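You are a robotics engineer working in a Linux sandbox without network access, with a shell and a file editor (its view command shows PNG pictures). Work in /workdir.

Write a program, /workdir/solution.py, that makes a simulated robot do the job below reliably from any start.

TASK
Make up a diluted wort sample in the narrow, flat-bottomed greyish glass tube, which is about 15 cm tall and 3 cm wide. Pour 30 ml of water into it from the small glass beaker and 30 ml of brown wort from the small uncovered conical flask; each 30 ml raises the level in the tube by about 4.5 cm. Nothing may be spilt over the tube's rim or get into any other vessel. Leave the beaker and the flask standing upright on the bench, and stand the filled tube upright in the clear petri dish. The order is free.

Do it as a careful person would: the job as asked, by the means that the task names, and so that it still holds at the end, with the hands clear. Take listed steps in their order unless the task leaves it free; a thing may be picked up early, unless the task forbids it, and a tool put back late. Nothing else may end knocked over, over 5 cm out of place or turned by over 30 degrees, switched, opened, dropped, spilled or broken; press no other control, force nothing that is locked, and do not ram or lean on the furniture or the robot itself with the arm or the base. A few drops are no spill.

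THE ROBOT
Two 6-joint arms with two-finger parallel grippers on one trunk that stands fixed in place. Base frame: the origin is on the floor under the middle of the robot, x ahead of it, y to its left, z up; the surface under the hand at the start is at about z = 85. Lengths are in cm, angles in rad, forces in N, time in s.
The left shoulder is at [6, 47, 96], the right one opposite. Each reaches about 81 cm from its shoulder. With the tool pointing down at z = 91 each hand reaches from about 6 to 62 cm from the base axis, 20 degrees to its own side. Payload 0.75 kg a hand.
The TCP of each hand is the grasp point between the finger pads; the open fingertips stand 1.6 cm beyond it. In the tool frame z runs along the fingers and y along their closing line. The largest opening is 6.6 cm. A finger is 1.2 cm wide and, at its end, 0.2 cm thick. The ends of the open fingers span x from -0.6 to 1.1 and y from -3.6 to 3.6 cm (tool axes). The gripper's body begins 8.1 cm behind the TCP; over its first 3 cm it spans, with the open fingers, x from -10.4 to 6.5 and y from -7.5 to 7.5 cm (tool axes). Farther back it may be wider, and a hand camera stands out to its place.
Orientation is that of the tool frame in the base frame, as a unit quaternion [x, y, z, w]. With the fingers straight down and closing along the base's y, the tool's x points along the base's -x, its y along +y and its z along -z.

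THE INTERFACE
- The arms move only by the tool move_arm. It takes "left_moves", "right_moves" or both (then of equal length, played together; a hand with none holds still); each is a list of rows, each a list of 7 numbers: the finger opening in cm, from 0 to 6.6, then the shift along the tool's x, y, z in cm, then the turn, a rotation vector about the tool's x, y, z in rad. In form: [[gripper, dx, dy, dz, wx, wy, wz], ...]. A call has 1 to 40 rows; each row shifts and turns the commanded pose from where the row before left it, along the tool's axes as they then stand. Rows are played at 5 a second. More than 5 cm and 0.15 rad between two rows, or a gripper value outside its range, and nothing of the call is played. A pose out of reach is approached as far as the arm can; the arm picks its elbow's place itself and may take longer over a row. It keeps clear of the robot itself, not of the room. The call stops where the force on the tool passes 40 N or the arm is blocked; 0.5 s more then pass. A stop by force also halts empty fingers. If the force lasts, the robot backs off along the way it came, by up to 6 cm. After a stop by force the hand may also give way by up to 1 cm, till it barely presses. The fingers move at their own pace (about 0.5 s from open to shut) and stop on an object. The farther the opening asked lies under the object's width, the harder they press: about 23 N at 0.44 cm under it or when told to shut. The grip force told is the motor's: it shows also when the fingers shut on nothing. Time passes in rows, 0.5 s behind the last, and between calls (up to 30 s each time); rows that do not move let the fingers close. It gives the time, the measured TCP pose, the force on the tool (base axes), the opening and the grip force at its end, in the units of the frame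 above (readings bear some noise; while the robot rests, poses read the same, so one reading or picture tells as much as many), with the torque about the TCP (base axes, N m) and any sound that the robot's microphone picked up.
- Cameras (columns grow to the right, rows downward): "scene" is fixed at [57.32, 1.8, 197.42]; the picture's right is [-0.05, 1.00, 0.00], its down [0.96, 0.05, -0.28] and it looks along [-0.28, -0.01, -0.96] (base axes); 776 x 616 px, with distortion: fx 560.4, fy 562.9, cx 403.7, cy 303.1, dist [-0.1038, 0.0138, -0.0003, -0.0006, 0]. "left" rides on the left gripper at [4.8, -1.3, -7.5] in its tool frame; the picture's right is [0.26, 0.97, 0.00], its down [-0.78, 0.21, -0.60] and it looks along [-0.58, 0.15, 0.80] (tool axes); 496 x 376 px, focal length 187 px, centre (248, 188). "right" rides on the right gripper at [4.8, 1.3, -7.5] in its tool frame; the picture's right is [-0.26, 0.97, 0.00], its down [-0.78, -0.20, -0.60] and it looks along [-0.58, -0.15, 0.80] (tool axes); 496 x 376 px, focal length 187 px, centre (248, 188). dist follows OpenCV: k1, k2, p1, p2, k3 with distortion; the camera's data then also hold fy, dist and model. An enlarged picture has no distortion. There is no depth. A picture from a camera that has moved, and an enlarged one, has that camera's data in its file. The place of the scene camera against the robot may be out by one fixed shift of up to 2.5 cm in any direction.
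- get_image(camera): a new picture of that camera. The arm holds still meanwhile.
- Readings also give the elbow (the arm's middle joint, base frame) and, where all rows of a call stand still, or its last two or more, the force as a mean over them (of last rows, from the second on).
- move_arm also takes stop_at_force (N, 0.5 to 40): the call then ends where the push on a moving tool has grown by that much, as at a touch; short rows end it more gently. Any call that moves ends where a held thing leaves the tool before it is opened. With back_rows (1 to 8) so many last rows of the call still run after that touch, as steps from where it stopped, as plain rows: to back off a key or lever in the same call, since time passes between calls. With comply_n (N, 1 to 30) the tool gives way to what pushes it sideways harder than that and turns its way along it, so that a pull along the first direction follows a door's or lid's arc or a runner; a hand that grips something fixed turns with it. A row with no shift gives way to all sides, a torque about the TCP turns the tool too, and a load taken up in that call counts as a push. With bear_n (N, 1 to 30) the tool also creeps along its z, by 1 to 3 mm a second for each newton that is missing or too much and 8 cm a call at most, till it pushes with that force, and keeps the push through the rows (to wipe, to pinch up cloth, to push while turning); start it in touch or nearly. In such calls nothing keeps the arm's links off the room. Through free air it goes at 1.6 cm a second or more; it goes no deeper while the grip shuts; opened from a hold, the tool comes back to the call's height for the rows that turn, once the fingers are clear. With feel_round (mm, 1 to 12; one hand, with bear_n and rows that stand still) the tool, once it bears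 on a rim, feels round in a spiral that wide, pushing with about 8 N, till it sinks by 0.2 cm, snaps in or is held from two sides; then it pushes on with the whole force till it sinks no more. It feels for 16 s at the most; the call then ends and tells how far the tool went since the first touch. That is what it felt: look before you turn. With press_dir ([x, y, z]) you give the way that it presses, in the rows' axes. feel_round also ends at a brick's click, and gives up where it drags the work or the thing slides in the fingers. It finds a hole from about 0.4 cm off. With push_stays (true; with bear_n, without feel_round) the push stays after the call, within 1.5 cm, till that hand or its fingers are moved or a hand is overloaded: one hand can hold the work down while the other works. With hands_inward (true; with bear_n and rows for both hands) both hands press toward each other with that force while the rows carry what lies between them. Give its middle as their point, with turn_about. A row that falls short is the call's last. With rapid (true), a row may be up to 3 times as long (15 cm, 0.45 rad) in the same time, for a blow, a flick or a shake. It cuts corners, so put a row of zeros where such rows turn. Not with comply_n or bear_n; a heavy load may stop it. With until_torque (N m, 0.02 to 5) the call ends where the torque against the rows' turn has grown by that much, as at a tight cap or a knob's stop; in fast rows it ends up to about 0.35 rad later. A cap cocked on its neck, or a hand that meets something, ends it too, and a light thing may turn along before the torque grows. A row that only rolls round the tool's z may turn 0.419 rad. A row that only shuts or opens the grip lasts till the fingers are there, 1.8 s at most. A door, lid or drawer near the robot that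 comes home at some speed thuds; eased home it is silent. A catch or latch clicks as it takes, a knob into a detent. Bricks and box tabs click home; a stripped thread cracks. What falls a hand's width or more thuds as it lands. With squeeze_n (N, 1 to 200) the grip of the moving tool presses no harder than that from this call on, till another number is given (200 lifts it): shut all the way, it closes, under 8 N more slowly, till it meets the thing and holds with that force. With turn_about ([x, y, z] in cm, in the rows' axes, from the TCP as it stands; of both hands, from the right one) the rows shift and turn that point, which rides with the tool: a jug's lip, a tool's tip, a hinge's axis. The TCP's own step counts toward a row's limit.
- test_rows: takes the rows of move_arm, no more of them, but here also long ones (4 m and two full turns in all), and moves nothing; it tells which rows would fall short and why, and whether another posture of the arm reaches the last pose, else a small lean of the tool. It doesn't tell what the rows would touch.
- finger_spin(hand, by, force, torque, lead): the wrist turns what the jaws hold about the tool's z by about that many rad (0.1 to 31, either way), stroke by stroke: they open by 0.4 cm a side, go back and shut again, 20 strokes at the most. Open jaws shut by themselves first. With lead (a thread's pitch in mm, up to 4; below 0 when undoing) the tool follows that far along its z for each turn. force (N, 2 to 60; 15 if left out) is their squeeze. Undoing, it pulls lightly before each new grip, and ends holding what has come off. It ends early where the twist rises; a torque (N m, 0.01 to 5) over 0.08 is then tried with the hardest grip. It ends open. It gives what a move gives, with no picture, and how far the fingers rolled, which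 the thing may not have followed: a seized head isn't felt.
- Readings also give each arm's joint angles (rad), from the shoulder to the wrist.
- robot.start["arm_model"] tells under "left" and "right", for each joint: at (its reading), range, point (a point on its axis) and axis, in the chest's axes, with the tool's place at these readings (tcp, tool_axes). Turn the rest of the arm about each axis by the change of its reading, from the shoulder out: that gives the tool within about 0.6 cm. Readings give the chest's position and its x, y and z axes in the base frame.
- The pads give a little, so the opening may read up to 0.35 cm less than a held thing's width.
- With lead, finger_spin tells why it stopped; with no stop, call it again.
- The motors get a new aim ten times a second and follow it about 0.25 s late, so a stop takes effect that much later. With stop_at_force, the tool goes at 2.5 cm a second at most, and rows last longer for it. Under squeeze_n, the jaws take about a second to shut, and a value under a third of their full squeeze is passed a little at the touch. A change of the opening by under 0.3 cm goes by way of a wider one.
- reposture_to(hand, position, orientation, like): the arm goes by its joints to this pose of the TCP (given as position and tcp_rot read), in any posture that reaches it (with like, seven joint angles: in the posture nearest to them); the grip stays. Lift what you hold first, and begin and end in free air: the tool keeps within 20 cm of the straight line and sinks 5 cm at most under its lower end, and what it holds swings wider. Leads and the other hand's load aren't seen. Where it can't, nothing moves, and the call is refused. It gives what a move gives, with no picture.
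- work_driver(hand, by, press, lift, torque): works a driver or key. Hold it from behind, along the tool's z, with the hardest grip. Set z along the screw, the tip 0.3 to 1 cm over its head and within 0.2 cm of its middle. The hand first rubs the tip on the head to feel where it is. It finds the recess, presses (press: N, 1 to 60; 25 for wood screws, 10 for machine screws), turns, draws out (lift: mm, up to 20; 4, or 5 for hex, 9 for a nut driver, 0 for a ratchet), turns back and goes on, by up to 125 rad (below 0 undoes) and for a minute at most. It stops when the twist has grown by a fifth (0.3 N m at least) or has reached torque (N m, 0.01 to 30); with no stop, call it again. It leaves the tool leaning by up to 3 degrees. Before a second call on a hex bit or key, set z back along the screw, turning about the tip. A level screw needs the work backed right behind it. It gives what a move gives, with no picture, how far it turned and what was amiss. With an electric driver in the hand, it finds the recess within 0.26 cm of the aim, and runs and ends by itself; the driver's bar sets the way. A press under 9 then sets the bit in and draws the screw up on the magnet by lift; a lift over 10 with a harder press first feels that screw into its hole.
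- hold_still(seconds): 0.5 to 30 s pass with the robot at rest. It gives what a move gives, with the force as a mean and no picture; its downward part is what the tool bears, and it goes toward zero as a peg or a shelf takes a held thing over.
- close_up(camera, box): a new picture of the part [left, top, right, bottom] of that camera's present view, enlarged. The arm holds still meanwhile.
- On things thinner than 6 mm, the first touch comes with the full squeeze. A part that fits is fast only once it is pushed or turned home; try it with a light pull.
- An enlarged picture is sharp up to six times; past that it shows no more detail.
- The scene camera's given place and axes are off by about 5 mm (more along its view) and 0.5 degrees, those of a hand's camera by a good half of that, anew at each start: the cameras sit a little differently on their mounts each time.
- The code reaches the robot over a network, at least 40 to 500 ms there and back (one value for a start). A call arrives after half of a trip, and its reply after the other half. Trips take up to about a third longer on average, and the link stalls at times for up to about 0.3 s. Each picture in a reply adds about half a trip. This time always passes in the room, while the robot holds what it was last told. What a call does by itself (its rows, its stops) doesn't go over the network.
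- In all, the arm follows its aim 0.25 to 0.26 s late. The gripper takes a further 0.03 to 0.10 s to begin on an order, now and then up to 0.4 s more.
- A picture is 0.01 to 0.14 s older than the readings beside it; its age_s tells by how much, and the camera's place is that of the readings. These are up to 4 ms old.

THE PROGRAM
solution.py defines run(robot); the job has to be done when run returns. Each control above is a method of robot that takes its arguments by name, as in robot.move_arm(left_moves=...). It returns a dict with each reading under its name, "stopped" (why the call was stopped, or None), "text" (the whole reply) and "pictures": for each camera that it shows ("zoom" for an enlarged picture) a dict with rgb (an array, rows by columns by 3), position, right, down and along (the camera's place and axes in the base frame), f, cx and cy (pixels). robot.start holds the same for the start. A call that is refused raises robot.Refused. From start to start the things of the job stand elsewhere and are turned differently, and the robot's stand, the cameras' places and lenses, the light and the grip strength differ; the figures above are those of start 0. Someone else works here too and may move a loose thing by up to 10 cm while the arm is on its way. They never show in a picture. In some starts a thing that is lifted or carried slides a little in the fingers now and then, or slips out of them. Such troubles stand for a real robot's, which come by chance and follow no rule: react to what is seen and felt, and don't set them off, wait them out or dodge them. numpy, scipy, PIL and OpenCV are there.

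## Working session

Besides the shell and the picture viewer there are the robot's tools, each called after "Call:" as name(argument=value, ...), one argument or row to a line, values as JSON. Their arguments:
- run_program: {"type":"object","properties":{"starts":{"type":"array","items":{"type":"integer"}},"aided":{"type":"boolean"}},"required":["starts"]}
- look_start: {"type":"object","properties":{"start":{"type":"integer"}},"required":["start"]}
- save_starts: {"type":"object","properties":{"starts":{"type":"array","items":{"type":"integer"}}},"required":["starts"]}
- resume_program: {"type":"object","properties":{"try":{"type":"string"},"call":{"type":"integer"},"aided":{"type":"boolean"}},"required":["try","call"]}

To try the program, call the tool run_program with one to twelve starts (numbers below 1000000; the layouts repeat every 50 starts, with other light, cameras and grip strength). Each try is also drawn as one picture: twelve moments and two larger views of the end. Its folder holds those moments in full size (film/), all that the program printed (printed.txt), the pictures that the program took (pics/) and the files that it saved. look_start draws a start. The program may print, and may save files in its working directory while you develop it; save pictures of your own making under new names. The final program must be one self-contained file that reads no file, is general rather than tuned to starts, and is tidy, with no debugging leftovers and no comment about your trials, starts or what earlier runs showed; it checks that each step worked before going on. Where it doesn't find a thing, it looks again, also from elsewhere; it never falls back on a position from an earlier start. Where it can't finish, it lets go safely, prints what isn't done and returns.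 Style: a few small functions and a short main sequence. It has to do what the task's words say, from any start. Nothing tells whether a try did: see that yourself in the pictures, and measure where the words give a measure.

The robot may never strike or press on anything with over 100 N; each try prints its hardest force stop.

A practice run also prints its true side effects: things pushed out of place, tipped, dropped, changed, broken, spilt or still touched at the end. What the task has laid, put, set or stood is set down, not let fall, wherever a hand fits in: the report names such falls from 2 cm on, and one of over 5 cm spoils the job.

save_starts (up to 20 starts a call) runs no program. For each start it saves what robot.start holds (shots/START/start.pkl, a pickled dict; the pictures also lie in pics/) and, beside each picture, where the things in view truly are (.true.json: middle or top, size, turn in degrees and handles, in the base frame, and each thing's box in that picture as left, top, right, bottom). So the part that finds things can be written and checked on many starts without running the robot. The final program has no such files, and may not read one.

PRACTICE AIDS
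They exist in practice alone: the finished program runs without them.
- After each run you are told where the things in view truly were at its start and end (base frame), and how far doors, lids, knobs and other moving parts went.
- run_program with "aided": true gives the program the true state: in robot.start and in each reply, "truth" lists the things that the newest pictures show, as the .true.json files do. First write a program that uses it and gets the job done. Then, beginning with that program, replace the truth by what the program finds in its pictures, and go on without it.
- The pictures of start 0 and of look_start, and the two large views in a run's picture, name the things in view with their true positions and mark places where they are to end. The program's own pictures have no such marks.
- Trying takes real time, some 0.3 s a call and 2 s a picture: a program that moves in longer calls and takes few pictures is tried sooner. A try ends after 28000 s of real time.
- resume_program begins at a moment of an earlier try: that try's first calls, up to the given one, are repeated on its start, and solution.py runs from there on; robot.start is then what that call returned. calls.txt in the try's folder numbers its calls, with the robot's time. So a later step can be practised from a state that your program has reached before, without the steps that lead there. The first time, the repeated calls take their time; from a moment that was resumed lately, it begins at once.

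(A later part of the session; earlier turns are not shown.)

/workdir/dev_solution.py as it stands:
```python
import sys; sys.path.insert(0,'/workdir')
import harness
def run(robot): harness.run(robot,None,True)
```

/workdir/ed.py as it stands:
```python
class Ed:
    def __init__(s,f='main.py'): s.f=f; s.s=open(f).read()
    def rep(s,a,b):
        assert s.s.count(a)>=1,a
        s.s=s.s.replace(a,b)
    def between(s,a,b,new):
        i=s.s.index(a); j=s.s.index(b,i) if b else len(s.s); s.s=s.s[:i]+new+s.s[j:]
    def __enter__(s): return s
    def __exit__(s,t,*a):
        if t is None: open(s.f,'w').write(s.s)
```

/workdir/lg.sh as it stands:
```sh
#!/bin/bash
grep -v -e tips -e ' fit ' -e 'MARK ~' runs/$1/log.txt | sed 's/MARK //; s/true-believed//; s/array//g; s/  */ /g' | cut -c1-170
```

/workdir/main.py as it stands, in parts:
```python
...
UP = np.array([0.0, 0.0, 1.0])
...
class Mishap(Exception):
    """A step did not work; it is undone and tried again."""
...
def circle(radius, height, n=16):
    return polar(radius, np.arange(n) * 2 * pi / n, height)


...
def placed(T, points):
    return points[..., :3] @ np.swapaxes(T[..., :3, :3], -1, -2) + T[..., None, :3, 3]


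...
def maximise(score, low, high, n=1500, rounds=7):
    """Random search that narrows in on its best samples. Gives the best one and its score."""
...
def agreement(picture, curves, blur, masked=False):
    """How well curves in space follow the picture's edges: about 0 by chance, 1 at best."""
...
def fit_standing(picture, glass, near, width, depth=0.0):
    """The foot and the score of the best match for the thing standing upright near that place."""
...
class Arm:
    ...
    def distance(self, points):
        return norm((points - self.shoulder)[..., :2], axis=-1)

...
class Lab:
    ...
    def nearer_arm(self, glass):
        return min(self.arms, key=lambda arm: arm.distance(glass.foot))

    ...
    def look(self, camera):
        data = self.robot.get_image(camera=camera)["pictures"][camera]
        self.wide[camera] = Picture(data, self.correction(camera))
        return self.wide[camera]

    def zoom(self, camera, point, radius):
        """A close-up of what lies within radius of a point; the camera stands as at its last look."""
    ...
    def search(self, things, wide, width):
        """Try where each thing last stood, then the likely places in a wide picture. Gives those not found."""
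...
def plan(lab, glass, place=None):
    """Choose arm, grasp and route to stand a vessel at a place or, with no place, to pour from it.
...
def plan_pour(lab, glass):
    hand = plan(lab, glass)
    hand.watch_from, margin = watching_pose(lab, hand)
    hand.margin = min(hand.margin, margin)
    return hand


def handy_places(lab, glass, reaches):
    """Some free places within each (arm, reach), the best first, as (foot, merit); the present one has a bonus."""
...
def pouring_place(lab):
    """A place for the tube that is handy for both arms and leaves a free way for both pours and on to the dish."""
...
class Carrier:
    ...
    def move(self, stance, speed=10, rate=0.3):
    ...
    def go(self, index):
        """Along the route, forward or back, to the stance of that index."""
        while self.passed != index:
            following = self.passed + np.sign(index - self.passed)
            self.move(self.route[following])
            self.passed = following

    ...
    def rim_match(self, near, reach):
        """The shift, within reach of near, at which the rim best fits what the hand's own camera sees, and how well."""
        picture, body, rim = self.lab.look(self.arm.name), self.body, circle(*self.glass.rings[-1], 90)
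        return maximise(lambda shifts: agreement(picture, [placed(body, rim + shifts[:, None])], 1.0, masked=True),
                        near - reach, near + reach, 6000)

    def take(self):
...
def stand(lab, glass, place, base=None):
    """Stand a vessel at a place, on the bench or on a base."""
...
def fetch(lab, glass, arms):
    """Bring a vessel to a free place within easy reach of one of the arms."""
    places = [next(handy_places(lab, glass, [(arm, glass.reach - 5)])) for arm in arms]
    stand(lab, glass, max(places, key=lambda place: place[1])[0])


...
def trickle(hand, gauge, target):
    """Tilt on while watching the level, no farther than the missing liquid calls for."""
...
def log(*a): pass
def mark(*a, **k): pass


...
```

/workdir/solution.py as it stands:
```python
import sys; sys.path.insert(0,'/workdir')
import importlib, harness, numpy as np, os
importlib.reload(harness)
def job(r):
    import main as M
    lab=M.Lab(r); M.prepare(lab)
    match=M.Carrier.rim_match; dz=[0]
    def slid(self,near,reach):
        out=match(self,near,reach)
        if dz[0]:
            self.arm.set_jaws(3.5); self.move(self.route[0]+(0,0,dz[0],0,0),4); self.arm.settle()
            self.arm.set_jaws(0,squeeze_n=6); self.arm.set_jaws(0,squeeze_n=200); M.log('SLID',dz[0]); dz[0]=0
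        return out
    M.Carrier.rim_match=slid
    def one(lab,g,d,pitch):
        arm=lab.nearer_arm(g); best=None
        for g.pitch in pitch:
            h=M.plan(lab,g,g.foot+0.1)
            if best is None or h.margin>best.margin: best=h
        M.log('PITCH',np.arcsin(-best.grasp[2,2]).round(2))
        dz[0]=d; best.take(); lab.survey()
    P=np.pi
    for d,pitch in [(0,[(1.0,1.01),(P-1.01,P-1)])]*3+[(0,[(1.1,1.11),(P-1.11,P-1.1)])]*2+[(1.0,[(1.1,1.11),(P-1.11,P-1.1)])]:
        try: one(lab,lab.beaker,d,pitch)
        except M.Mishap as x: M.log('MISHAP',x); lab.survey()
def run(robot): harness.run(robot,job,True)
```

Call:
run_program(
  starts=[2055,1314,3233,2475],
  aided=true,
)

```text
start 2055: the program ran to its end; ended at 425 s after 246 calls; force stops 0; side effects: none; picture: runs/042_start2055/film.png
truly, at the start (base frame, cm): small beaker middle [46.1, -6.6, 89.8], turned 102.0 degrees; comparison tube middle [38.5, 19.5, 92.5], turned 173.0 degrees; culture bench top [60.0, -25.0, 85.0], turned -180.0 degrees; small wort flask middle [46.1, 34.4, 92.1], turned 98.0 degrees; petri dish middle [69.5, 8.7, 85.7], turned -85.0 degrees; hot plate dial middle [49.4, -58.5, 93.1], turned to 0.0 degrees (shut 0.0, open 270.0); thin glass rod middle [61.9, -50.8, 109.2], turned 180.0 degrees; indicator flask middle [61.4, -51.0, 104.5], turned 180.0 degrees; hot plate middle [61.7, -52.5, 90.0], turned 180.0 degrees; bath power button middle [60.4, 21.7, 95.2], slid to -0.0 (shut 0.0, open 0.2)
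truly, at the end (base frame, cm): small beaker middle [46.8, -8.6, 89.8], turned 91.0 degrees; comparison tube middle [38.5, 19.5, 92.5], turned 173.0 degrees; culture bench top [60.0, -25.0, 85.0], turned -180.0 degrees; small wort flask middle [46.1, 34.4, 92.1], turned 98.0 degrees; petri dish middle [69.5, 8.7, 85.7], turned -85.0 degrees
truly, parts that move: hot plate dial turns from 0 (shut) to 270 (open) degrees: 0 at the start, 0 to 0 on the way, 0 at the end; bath power button slides from 0 (shut) to 2 (open) mm: -0 at the start, -0 to -0 on the way, -0 at the end; third bench drawer slides from 0 (shut) to 360 (open) mm: 0 at the start, 0 to 0 on the way, 0 at the end; bath temperature dial turns from 0 (shut) to 300 (open) degrees: 0 at the start, 0 to 0 on the way, 0 at the end; fourth bench drawer slides from 0 (shut) to 360 (open) mm: 0 at the start, 0 to 0 on the way, 0 at the end

start 1314: the program ran to its end; ended at 257 s after 169 calls; force stops 6, the hardest at 40 N; side effects: none; picture: runs/042_start1314/film.png
truly, at the start (base frame, cm): small beaker middle [54.9, 0.6, 89.8], turned 63.0 degrees; comparison tube middle [34.8, 17.5, 92.5], turned -138.0 degrees; culture bench top [55.0, -30.0, 85.0], turned -180.0 degrees; small wort flask middle [37.7, 32.6, 92.1], turned -26.0 degrees; petri dish middle [59.6, -17.3, 85.7], turned 21.0 degrees; paper cover middle [47.2, 53.0, 101.0], turned -177.0 degrees; paper cover middle [35.5, 69.6, 101.3], turned -177.0 degrees; paper cover middle [39.3, 42.3, 89.3], turned 180.0 degrees; paper cover middle [47.1, 64.5, 100.9], turned -155.0 degrees; thin glass rod middle [56.9, -55.8, 109.2], turned 180.0 degrees; large wort flask middle [47.2, 53.0, 93.8], turned -177.0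 degrees; indicator flask middle [56.4, -56.0, 104.5], turned 180.0 degrees; hot plate dial middle [44.4, -63.5, 93.1], turned to 0.0 degrees (shut 0.0, open 270.0); large wort flask middle [35.5, 69.6, 93.8], turned -177.0 degrees; large water flask middle [47.1, 64.5, 93.8], turned -155.0 degrees; bath lid middle [64.8, 39.5, 104.4], turned -126.0 degrees
truly, at the end (base frame, cm): small beaker middle [54.5, 0.2, 89.8], turned 86.0 degrees; comparison tube middle [34.8, 17.5, 92.5], turned -138.0 degrees; culture bench top [55.0, -30.0, 85.0], turned -180.0 degrees; small wort flask middle [37.7, 32.6, 92.1], turned -26.0 degrees; petri dish middle [59.6, -17.3, 85.7], turned 21.0 degrees; paper cover middle [39.3, 42.3, 89.3], turned 180.0 degrees
truly, parts that move: hot plate dial turns from 0 (shut) to 270 (open) degrees: 0 at the start, 0 to 0 on the way, 0 at the end; bath power button slides from 0 (shut) to 2 (open) mm: -0 at the start, -0 to -0 on the way, -0 at the end; bath temperature dial turns from 0 (shut) to 300 (open) degrees: 0 at the start, 0 to 0 on the way, 0 at the end; second bench drawer slides from 0 (shut) to 360 (open) mm: 30 at the start, 30 to 30 on the way, 30 at the end

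start 3233: the program ran to its end; ended at 382 s after 229 calls; force stops 0; side effects: none; picture: runs/042_start3233/film.png
truly, at the start (base frame, cm): small beaker middle [36.8, -6.6, 89.8], turned -97.0 degrees; comparison tube middle [38.5, 16.9, 92.5], turned 50.0 degrees; culture bench top [55.0, -30.0, 85.0], turned -180.0 degrees; small wort flask middle [48.7, 20.6, 92.1], turned -106.0 degrees; petri dish middle [55.7, -2.3, 85.7], turned -176.0 degrees; paper cover middle [47.2, 53.0, 101.0], turned -177.0 degrees; paper cover middle [35.5, 69.6, 101.3], turned -177.0 degrees; paper cover middle [39.3, 42.3, 89.3], turned 180.0 degrees; paper cover middle [47.1, 64.5, 100.9], turned -155.0 degrees; thin glass rod middle [56.9, -55.8, 109.2], turned 180.0 degrees; large wort flask middle [47.2, 53.0, 93.8], turned -177.0 degrees; indicator flask middle [56.4, -56.0, 104.5], turned 180.0 degrees; hot plate dial middle [44.4, -63.5, 93.1], turned to 0.0 degrees (shut 0.0, open 270.0); large wort flask middle [35.5, 69.6, 93.8], turned -177.0 degrees; large water flask middle [47.1, 64.5, 93.8], turned -155.0 degrees; bath lid middle [64.8, 39.5, 104.4], turned -126.0 degrees
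truly, at the end (base frame, cm): small beaker middle [37.2, -7.4, 89.8], turned -89.0 degrees; comparison tube middle [38.5, 16.9, 92.5], turned 50.0 degrees; culture bench top [55.0, -30.0, 85.0], turned -180.0 degrees; small wort flask middle [48.7, 20.6, 92.1], turned -106.0 degrees; petri dish middle [55.7, -2.3, 85.7], turned -176.0 degrees; paper cover middle [39.3, 42.3, 89.3], turned 180.0 degrees
truly, parts that move: hot plate dial turns from 0 (shut) to 270 (open) degrees: 0 at the start, 0 to 0 on the way, 0 at the end; bath power button slides from 0 (shut) to 2 (open) mm: -0 at the start, -0 to -0 on the way, -0 at the end; bath temperature dial turns from 0 (shut) to 300 (open) degrees: 0 at the start, 0 to 0 on the way, 0 at the end; second bench drawer slides from 0 (shut) to 360 (open) mm: 30 at the start, 30 to 30 on the way, 30 at the end

start 2475: the program ran to its end; ended at 363 s after 216 calls; force stops 0; side effects: none; picture: runs/042_start2475/film.png
truly, at the start (base frame, cm): small beaker middle [44.3, -10.6, 89.8], turned 157.0 degrees; comparison tube middle [42.5, 13.2, 92.5], turned -2.0 degrees; culture bench top [55.0, -30.0, 85.0], turned -180.0 degrees; small wort flask middle [40.2, 22.1, 92.1], turned -80.0 degrees; petri dish middle [54.5, 5.3, 85.7], turned 170.0 degrees; paper cover middle [47.2, 53.0, 101.0], turned -177.0 degrees; paper cover middle [35.5, 69.6, 101.3], turned -177.0 degrees; paper cover middle [39.3, 42.3, 89.3], turned 180.0 degrees; paper cover middle [47.1, 64.5, 100.9], turned -155.0 degrees; thin glass rod middle [56.9, -55.8, 109.2], turned 180.0 degrees; large wort flask middle [47.2, 53.0, 93.8], turned -177.0 degrees; indicator flask middle [56.4, -56.0, 104.5],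 turned 180.0 degrees; hot plate dial middle [44.4, -63.5, 93.1], turned to 0.0 degrees (shut 0.0, open 270.0); large wort flask middle [35.5, 69.6, 93.8], turned -177.0 degrees; large water flask middle [47.1, 64.5, 93.8], turned -155.0 degrees; bath lid middle [64.8, 39.5, 104.4], turned -126.0 degrees
truly, at the end (base frame, cm): small beaker middle [40.8, -15.7, 89.8], turned 143.0 degrees; comparison tube middle [42.5, 13.2, 92.5], turned -2.0 degrees; culture bench top [55.0, -30.0, 85.0], turned -180.0 degrees; small wort flask middle [40.2, 22.1, 92.1], turned -80.0 degrees; petri dish middle [54.5, 5.3, 85.7], turned 170.0 degrees; paper cover middle [39.3, 42.3, 89.3], turned 180.0 degrees
truly, parts that move: hot plate dial turns from 0 (shut) to 270 (open) degrees: 0 at the start, 0 to 0 on the way, 0 at the end; bath temperature dial turns from 0 (shut) to 300 (open) degrees: 0 at the start, 0 to 0 on the way, 0 at the end; bath power button slides from 0 (shut) to 2 (open) mm: -0 at the start, -0 to -0 on the way, -0 at the end
```

```bash
cd /workdir && for d in runs/042*; do echo == $d; grep -E "SLID|PITCH|seat|lifted|MISHAP|before grip|gripped" $d/log.txt | sed 's/MARK //; s/true-believed.*//; s/array//g; s/ lag.*//; s/np.float64//; s/  */ /g; s/^#[0-9]* t=[0-9]* //; s/ beaker//; s/tilt [0-9.]* //' | tr '\n' ' ' | sed 's/PITCH/\nP/g' | cut -c1-200; done
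```

```text
== runs/042_start1314

P 1.0 before grip w=6.59 true 1  gripped w=0.58 true 1  lifted w=0.54 true 3  seat [ 1.01 0.12 -1.03] 0.74 (([ 1.27, 0.02, -1.25]), (0.7253528829840146)) MISHAP stopped in row 4 (left hand): the force
P 1.0 before grip w=6.59 true 1  gripped w=0.60 true 2  lifted w=0.59 true 3  seat [ 1.07 0.26 -0.62] 0.65 (([ 1.38, 0.12, -0.86]), (0.6780143823450089)) MISHAP stopped in row 4 (left hand): the force
P 1.0 before grip w=6.60 true 2  gripped w=0.66 true 1  lifted w=0.65 true 2  seat [ 1.18 0.21 -0.47] 0.58 (([ 1.56, 0.01, -0.67]), (0.5742011779229197)) 
P 1.11 MISHAP there is no free way to handle the 
P 1.11 MISHAP there is no free way to handle the 
P 1.1 MISHAP there is no free way to handle the 
== runs/042_start2055

P 1.01 before grip w=6.59 true 3  gripped w=0.74 true 0  lifted w=0.70 true 2  seat [ 0.12 -0.37 0.44] 0.6 (([ 0.18, -0.32, 0.27]), (0.5581891425932409)) 
P 1.01 before grip w=6.59 true 2  gripped w=0.74 true 0  lifted w=0.67 true 2  seat [ 0.13 -0.31 0.38] 0.57 (([-0.12, -0.21, 0.49]), (0.5994532285536271)) 
P 1.0 before grip w=6.59 true 2  gripped w=0.63 true 1  lifted w=0.63 true 2  seat [-0.32 0.21 0.27] 0.69 (([-0.58, 0.49, 0.33]), (0.6500391328769657)) 
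P 1.1 before grip w=6.59 true 0  gripped w=0.67 true 0  lifted w=0.67 true 1  seat [-0. 0.1 -0.57] 0.77 (([ 0.15, -0.04, -0.98]), (0.8128789859627008)) 
P 1.11 before grip w=6.59 true 1  gripped w=0.55 true 1  lifted w=0.55 true 1  seat [0.04 0.08 0.47] 0.62 (([-0.15, -0.42, 0.77]), (0.6382542551306205)) 
P 1.1 before grip w=6.55 true 1  gripped w=0.78 true 1  SLID 1.0 lifted w=0.48 true 5  seat [-0.14 -0.32 -0.01] 0.79 (([-0.43, -0.06, -0.51]), (0.468527083998239)) 
== runs/042_start2475

P 1.0 before grip w=6.60 true 7  gripped w=0.88 true 10  lifted w=0.54 true 11  seat [ 0.07 -0.06 -0.29] 0.54 (([ 0.18, -0.39, -0.25]), (0.5827980788811766)) 
P 1.01 before grip w=6.56 true 7  gripped w=0.71 true 3  lifted w=0.65 true 3  seat [-0.3 -0.99 0.41] 0.56 (([-0.24, -0.49, 0.18]), (0.5903706880773982)) 
P 1.01 before grip w=6.60 true 8  gripped w=1.09 true 6  MISHAP the grip on the missed 
P 1.1 before grip w=6.60 true 5  gripped w=0.61 true 0  lifted w=0.61 true 1  seat [-0.31 -0.74 0.6 ] 0.62 (([-0.21, -0.24, 0.23]), (0.6582577710808771)) 
P 1.11 before grip w=6.56 true 5  gripped w=0.54 true 1  lifted w=0.54 true 1  seat [ 0.03 0.06 -0.07] 0.58 (([ 0.27, 0.17, -0.14]), (0.5903901389087433)) 
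P 1.1 before grip w=6.56 true 5  gripped w=0.85 true 1  SLID 1.0 lifted w=0.58 true 3  seat [-0.19 -0.07 0.38] 0.75 (([-0.07, 0.08, -0.12]), (0.46564378787460814)) 
== runs/042_start3233

P 1.0 before grip w=6.60 true 1  gripped w=0.68 true 1  lifted w=0.63 true 2  seat [ 0.09 -0.99 0.35] 0.57 (([ 0.24, -1.02, 0.47]), (0.5429258721389059)) 
P 1.0 before grip w=6.59 true 0  gripped w=0.66 true 1  lifted w=0.65 true 1  seat [-0.28 1.13 0.43] 0.8 (([-0.54, 1.39, 0.48]), (0.6785053352172821)) 
P 1.01 before grip w=6.58 true 0  gripped w=0.70 true 1  lifted w=0.69 true 1  seat [ 0.18 -0.69 -0.83] 0.65 (([ 0.04, -1.03, -1. ]), (0.5449738056552412)) 
P 1.1 before grip w=6.56 true 0  gripped w=0.52 true 1  lifted w=0.52 true 2  seat [ 1.19 -0.21 -0.26] 0.69 (([ 1.67, -0.02, -0.56]), (0.6260066318643686)) 
P 1.1 before grip w=6.60 true 0  gripped w=0.53 true 1  lifted w=0.53 true 1  seat [ 0.34 -0.13 -0.54] 0.74 (([-0.01, -0.6 , -0.83]), (0.5770354921581972)) 
P 1.11 before grip w=6.58 true 0  gripped w=0.50 true 0  SLID 1.0 lifted w=0.42 true 5  seat [ 0.75 -0.45 0.08] 0.68 (([ 0.25, -0.95, -0.42]), (0.36493660739617895)) 
```

```bash
cd /workdir && bash lg.sh 042_start1314 | grep -v plan | sed -n 1,60p
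```

```text
#7 t=8 survey [('flask', ([0.2 , 0.18])), ('beaker', ([0.15, 0.23])), ('dish', ([0.07, 0.37])), ('tube', ([0.19, 0.23]))]
#7 t=8 PITCH 1.0
#12 t=35 hover beaker w=6.60 tilt 0.1 true 0 [-0.18 -0.24 -4.85] lag [ 0.03 0.01 -0.11]
#18 t=38 before grip beaker w=6.59 tilt 0.4 true 1 [-0.13 -0.14 -0.08] lag [-0.04 0.04 0.13]
#20 t=41 gripped beaker w=0.58 tilt 0.6 true 1 [-0.23 0.05 -0.39] lag [0.16 0.28 0.41]
#22 t=43 lifted beaker w=0.54 tilt 0.5 true 3 [-0.4 0.02 -0.46] lag [0.16 0.27 0.08]
#23 t=43 seat [ 1.01 0.12 -1.03] 0.74 (([ 1.27, 0.02, -1.25]), np.float64(0.7253528829840146))
#27 t=48 move_arm TEXT ['stopped in row 1 (left hand): the force on the tool passed its limit at 40 N (the readings are from after the stop); the commanded pose is now th
#27 t=48 INCH [-0.73 1.05 0.44 -0.27 1.16 0.53]
#29 t=51 move_arm TEXT ['stopped in row 4 (left hand): the force on the tool passed its limit at 40 N (the readings are from after the stop); the commanded pose is now th
#29 t=51 MISHAP stopped in row 4 (left hand): the force on the tool passed its limit at 40 N (the readings are from after the stop); the commanded pose is now the measure
#32 t=54 held beaker w=0.53 tilt 0.3 true 3 [-0.37 -0.01 -0.49] lag [ 0.03 0.08 -0.06]
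#33 t=55 move_arm TEXT ['stopped in row 3 (left hand): the force on the tool passed its limit at 40 N (the readings are from after the stop); the commanded pose is now th
#33 t=55 INCH [-0.72 1.05 0.46 -0.28 1.15 0.54]
#48 t=74 down -1.1 beaker w=0.53 tilt 1.6 true 2 [-0.22 -0.02 -0.43] lag [ 0. -0.22 1.64]
#52 t=80 released beaker w=6.60 tilt 1.6 true 0 [-0.26 -0.09 -1.03] lag [-0.08 -0.02 0.49]
#61 t=92 survey [('flask', ([0.17, 0.18])), ('beaker', ([0.13, 0.18])), ('dish', ([0.08, 0.35])), ('tube', ([0.2 , 0.22]))]
#61 t=92 PITCH 1.0
#67 t=115 hover beaker w=6.60 tilt 0.2 true 0 [-0.12 -0.14 -5.08] lag [-0.01 -0.02 0.14]
#72 t=118 before grip beaker w=6.59 tilt 0.2 true 1 [-0.12 0.03 0.2 ] lag [-0.03 -0.07 -0.06]
#74 t=120 gripped beaker w=0.60 tilt 0.4 true 2 [-0.35 0.09 0.15] lag [ 0.02 0.2 -0.01]
#76 t=122 lifted beaker w=0.59 tilt 0.3 true 3 [-0.33 0.02 0.05] lag [ 0.12 0.15 -0. ]
#77 t=122 seat [ 1.07 0.26 -0.62] 0.65 (([ 1.38, 0.12, -0.86]), np.float64(0.6780143823450089))
#80 t=126 move_arm TEXT ['stopped in row 3 (left hand): the force on the tool passed its limit at 40 N (the readings are from after the stop); the commanded pose is now t
#80 t=126 INCH [-0.75 1.05 0.45 -0.2 1.13 0.37]
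#81 t=128 move_arm TEXT ['stopped in row 4 (left hand): the force on the tool passed its limit at 40 N (the readings are from after the stop); the commanded pose is now t
#81 t=128 MISHAP stopped in row 4 (left hand): the force on the tool passed its limit at 40 N (the readings are from after the stop); the commanded pose is now the measur
#89 t=135 held beaker w=0.59 tilt 0.3 true 3 [-0.41 0.04 0.02] lag [ 0.06 -0.01 0.32]
#98 t=146 down -1.7 beaker w=0.58 tilt 1.8 true 4 [-0.35 0.05 0.07] lag [ 0.05 -0.34 1.86]
#102 t=151 released beaker w=6.60 tilt 1.9 true 0 [-0.36 -0.1 -0.3 ] lag [-0.05 -0.18 0.29]
#111 t=164 survey [('flask', ([0.19, 0.17])), ('beaker', ([0.12, 0.19])), ('dish', ([0.05, 0.34])), ('tube', ([0.18, 0.22]))]
#111 t=164 PITCH 1.0
#115 t=184 hover beaker w=6.60 tilt 0.4 true 0 [-0.19 -0.27 -5.05] lag [0.05 0.08 0.08]
#120 t=187 before grip beaker w=6.60 tilt 0.1 true 2 [-0.14 0.03 0.32] lag [ 0.01 -0.02 -0.17]
#122 t=189 gripped beaker w=0.66 tilt 0.2 true 1 [-0.46 0.12 0.27] lag [ 0.03 0.09 -0.13]
#124 t=191 lifted beaker w=0.65 tilt 0.7 true 2 [-0.47 0.12 0.16] lag [ 0.08 0.23 -0.11]
#125 t=191 seat [ 1.18 0.21 -0.47] 0.58 (([ 1.56, 0.01, -0.67]), np.float64(0.5742011779229197))
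#128 t=194 held beaker w=0.64 tilt 0.7 true 2 [-0.48 0.11 0.21] lag [ 0.01 -0.02 0.06]
#129 t=195 move_arm TEXT ['stopped in row 3 (left hand): the force on the tool passed its limit at 40 N (the readings are from after the stop); the commanded pose is now 
#129 t=195 INCH [-0.76 1.04 0.48 -0.18 1.09 0.34]
#141 t=211 down -0.5 beaker w=0.63 tilt 0.3 true 2 [-0.41 0.12 0.2 ] lag [-0.03 -0.18 0.45]
#145 t=216 released beaker w=6.60 tilt 0.3 true 0 [-0.39 -0.05 -0.7 ] lag [-0.01 -0.03 0.8 ]
#154 t=229 survey [('flask', ([0.21, 0.17])), ('beaker', ([0.12, 0.21])), ('dish', ([0.07, 0.36])), ('tube', ([0.18, 0.23]))]
#154 t=229 PITCH 1.11
#154 t=229 MISHAP there is no free way to handle the beaker
#159 t=229 survey [('flask', ([0.21, 0.15])), ('beaker', ([0.12, 0.23])), ('dish', ([0.05, 0.36])), ('tube', ([0.18, 0.22]))]
#159 t=229 PITCH 1.11
#159 t=229 MISHAP there is no free way to handle the beaker
#164 t=229 survey [('flask', ([0.18, 0.16])), ('beaker', ([0.11, 0.23])), ('dish', ([0.06, 0.38])), ('tube', ([0.18, 0.23]))]
#164 t=229 PITCH 1.1
#164 t=229 MISHAP there is no free way to handle the beaker
#169 t=229 survey [('flask', ([0.17, 0.18])), ('beaker', ([0.09, 0.24])), ('dish', ([0.05, 0.34])), ('tube', ([0.18, 0.22]))]
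#169 t=229 END cpu 61 {'beaker': ([54.5, 0.2, 89.8], 0), 'tube': ([34.8, 17.5, 92.5], 0), 'flask': ([37.7, 32.6, 92.1], 0), 'dish': ([59.6, -17.3, 85.7], 0)}
```

```bash
cd /workdir && bash lg.sh 038_start3284 | awk '/^#(9[0-9]|10[0-9]|11[0-9]) /' | cut -c1-170 | head -30; grep -B8 "dish is not seen" runs/03[478]*/log.txt | grep -E "fit dish" | cut -c1-120
```

```text
#90 t=266 released tube w=6.56 tilt 0.8 true 0 [-0.12 -0.34 0.14] lag [ 0.02 -0.06 0.14]
#98 t=275 survey [('flask', ([-0.09, 0.29])), ('beaker', ([0.17, 0.19])), ('dish', ([0.09, 0.4 ])), ('tube', ([0.02, 0.22]))]
#98 t=275 plan flask left 1 [ 0.19 -0.79 -1.21 16.48 13.15 -0.07 0.05] -1.71 [ 1.71 0.13 1.25 -0.03 1.25 1.44 2.26 1.8 ]
#98 t=275 watch [-0.25 27.42 34. 0.84] -0.61 [0.94 2.02 0.99 5.2 0.86]
#98 t=275 plan flask left 1 [ 0.27 -0.82 -1.17 16.2 17. 0.33 -0.78] -4.29 [ 1.69 0.1 1.14 -0.6 1. 0.04]
#98 t=275 MISHAP there is no free way to handle the flask
#103 t=275 survey [('flask', ([-0.11, 0.3 ])), ('beaker', ([0.17, 0.2 ])), ('dish', ([0.07, 0.41])), ('tube', ([0.03, 0.22]))]
#103 t=275 plan flask left 1 [ 0.22 -0.78 -1.12 14.54 13.61 -0.06 0.41] -1.89 [ 1.73 0.11 1.73 -0.09 1.99 1.27 2.2 1.79]
#103 t=275 watch [-0.21 26.76 33.94 0.86] -0.65 [0.87 1.86 0.97 5. 0.85]
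#103 t=275 plan flask left -1 [ 0.17 2.34 -0.42 14.02 6.88 0.2 -0.01] -4.2 [ 1.78 0.13 0.77 -0.65 0.77 0.15]
#103 t=275 MISHAP there is no free way to handle the flask
#108 t=275 survey [('flask', ([-0.1, 0.3])), ('beaker', ([0.16, 0.22])), ('dish', ([0.08, 0.4 ])), ('tube', ([0.04, 0.2 ]))]
#108 t=275 plan flask left 1 [ 0.26 -0.78 -1.21 13.89 11.43 0. -0.18] -1.91 [ 1.72 0.13 1.65 -0.12 1.65 1.39 2.21 1.77]
#108 t=275 watch [-0.15 27.14 34. 0.85] -0.66 [0.92 1.97 0.99 5.11 0.86]
#108 t=275 plan flask left -1 [ 0.19 2.29 -0.81 17. 14.23 0.75 -0.72] -4.43 [ 1.75 0.1 1.15 -0.72 1.15 0.22]
#108 t=275 MISHAP there is no free way to handle the flask
#113 t=275 survey [('flask', ([-0.11, 0.32])), ('beaker', ([0.18, 0.21])), ('dish', ([0.06, 0.41])), ('tube', ([0.03, 0.2 ]))]
#113 t=275 plan flask left 1 [ 0.28 -1.01 -1. 14.81 12.84 -0.02 -0.12] -1.21 [1.87 0.25 1.56 0.13 1.56 1.56 2.21 1.77]
#113 t=275 watch [-0.13 27.2 33.94 0.84] -0.67 [0.93 1.97 0.97 5.13 0.85]
#117 t=316 hover flask w=6.56 tilt 0.1 true 0 [ 0.08 -0.38 -5. ] lag [ 0.02 0.05 -0. ]
runs/037_start2002/log.txt-#321 t=630 fit dish [54.71  4.19 85.  ] 0.02
runs/037_start2002/log.txt-#323 t=630 fit dish [54.23  4.89 85.1 ] 0.0
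runs/038_start3233/log.txt-#306 t=592 fit dish [55.58 -1.92 85.  ] 0.07
runs/038_start3233/log.txt-#308 t=592 fit dish [56.77 -2.23 84.48] 0.0
runs/038_start3284/log.txt-#327 t=615 fit dish [70.09  9.04 85.  ] 0.08
runs/038_start3284/log.txt-#329 t=615 fit dish [69.72 10.5  84.53] 0.0
```

View /workdir/runs/038_start3284/pics/000_scene.png

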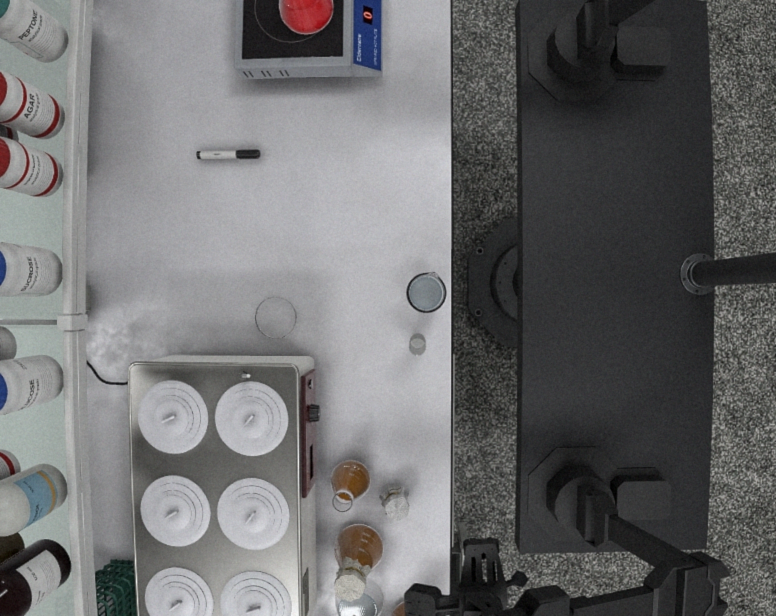

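```bash
cd /workdir && python3 - <<'E'
from ed import Ed
with Ed() as e:
    e.rep('''        seat, match = self.rim_match(np.zeros(3), 1.2)
        self.holding = True
        self.move(self.route[1], 7)
        mark("lifted", self)
        log("seat", seat, round(match, 2), self.rim_match(seat, 0.5))
''','''        self.lift()
''')
    e.between("    def rim_match(","    def take(self):","")
    e.rep('''    def straighten(self):
''','''    def rim_match(self, near, reach):
        """The shift, within reach of near, at which the rim best fits what the hand's own camera sees, and how well."""
        picture, body, rim = self.lab.look(self.arm.name), self.body, circle(*self.glass.rings[-1], 90)
        return maximise(lambda shifts: agreement(picture, [placed(body, rim + shifts[:, None])], 1.0, masked=True),
                        near - reach, near + reach, 6000)

    def lift(self):
        """The beaker is held just under its rim, so make sure that it has not slid down in the fingers."""
        by_rim = self.glass is self.lab.beaker
        seat, match = self.rim_match(np.zeros(3), 1.2) if by_rim else (None, 0)
        self.holding = True
        self.move(self.route[1], 7)
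        mark("lifted", self)
        if by_rim and self.rim_match(seat, 0.5)[1] < 0.72 * match:
            raise Mishap("the beaker slid in the fingers")

    def straighten(self):
''')
    e.between("    def check_place(","    def search(",'''    def sees(self, glass, arm):
        """Whether the scene camera or the arm's own shows a thing where it was found."""
        for camera, depth, slack in (("scene", 0, 0.8), (arm.name, 0.7, 1.6)):
            self.look(camera)
            picture = self.zoom(camera, glass.foot + UP * glass.height / 2, 10)
            foot, score = fit_standing(picture, glass, glass.foot, 1.5 + depth, depth)
            if norm(foot - glass.foot) < slack * min((score - 0.2) / 0.12, 1):
                return True
        return False

    def check_place(self, glass, arm):
        """Make sure that a thing has not been moved, unless a survey has shown that the hand merely hides it."""
        merely_hidden = glass.doubted is not None and norm(glass.doubted - glass.foot) < 0.8
        if not merely_hidden and not self.sees(glass, arm):
            glass.doubted = glass.foot
            raise Mishap(f"the {glass.name} is not seen where it was")

''')
    e.rep('''        if base:
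            lab.check_place(base, hand.arm)
''','''        if base and not lab.sees(base, hand.arm):
            hand.go(1)
            lab.check_place(base, hand.arm)
            hand.go(2)
''')
    e.between("def fetch(","def trickle(",'''def near_place(lab, glass, arms):
    """A free place for a vessel within easy reach of one of the arms."""
    places = [next(handy_places(lab, glass, [(arm, glass.reach - 5)])) for arm in arms]
    return max(places, key=lambda place: place[1])[0]


def arrange(lab):
    """Stand vessels and tube so that both arms can work at the tube."""
    for glass in (lab.flask, lab.beaker):
        nearest = lab.nearer_arm(glass).distance(glass.foot)
        if nearest > glass.reach:
            arms = [arm for arm in lab.arms if arm.distance(glass.foot) <= max(nearest, glass.reach + 10)]
            stand(lab, glass, near_place(lab, glass, arms))
    stand(lab, lab.tube, pouring_place(lab))


''')
    e.rep('''        fetch(lab, glass, [hand.arm])
        hand = plan_pour(lab, glass)
''','''        place = near_place(lab, glass, [hand.arm])
        if plan(lab, glass, place).margin > min(hand.margin, -0.3):
            stand(lab, glass, place)
            hand = plan_pour(lab, glass)
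''')
E
cp main.py main_v15.py; cp dev_solution.py solution.py; grep -n "fetch" main.py
```

```text
(no output)
```

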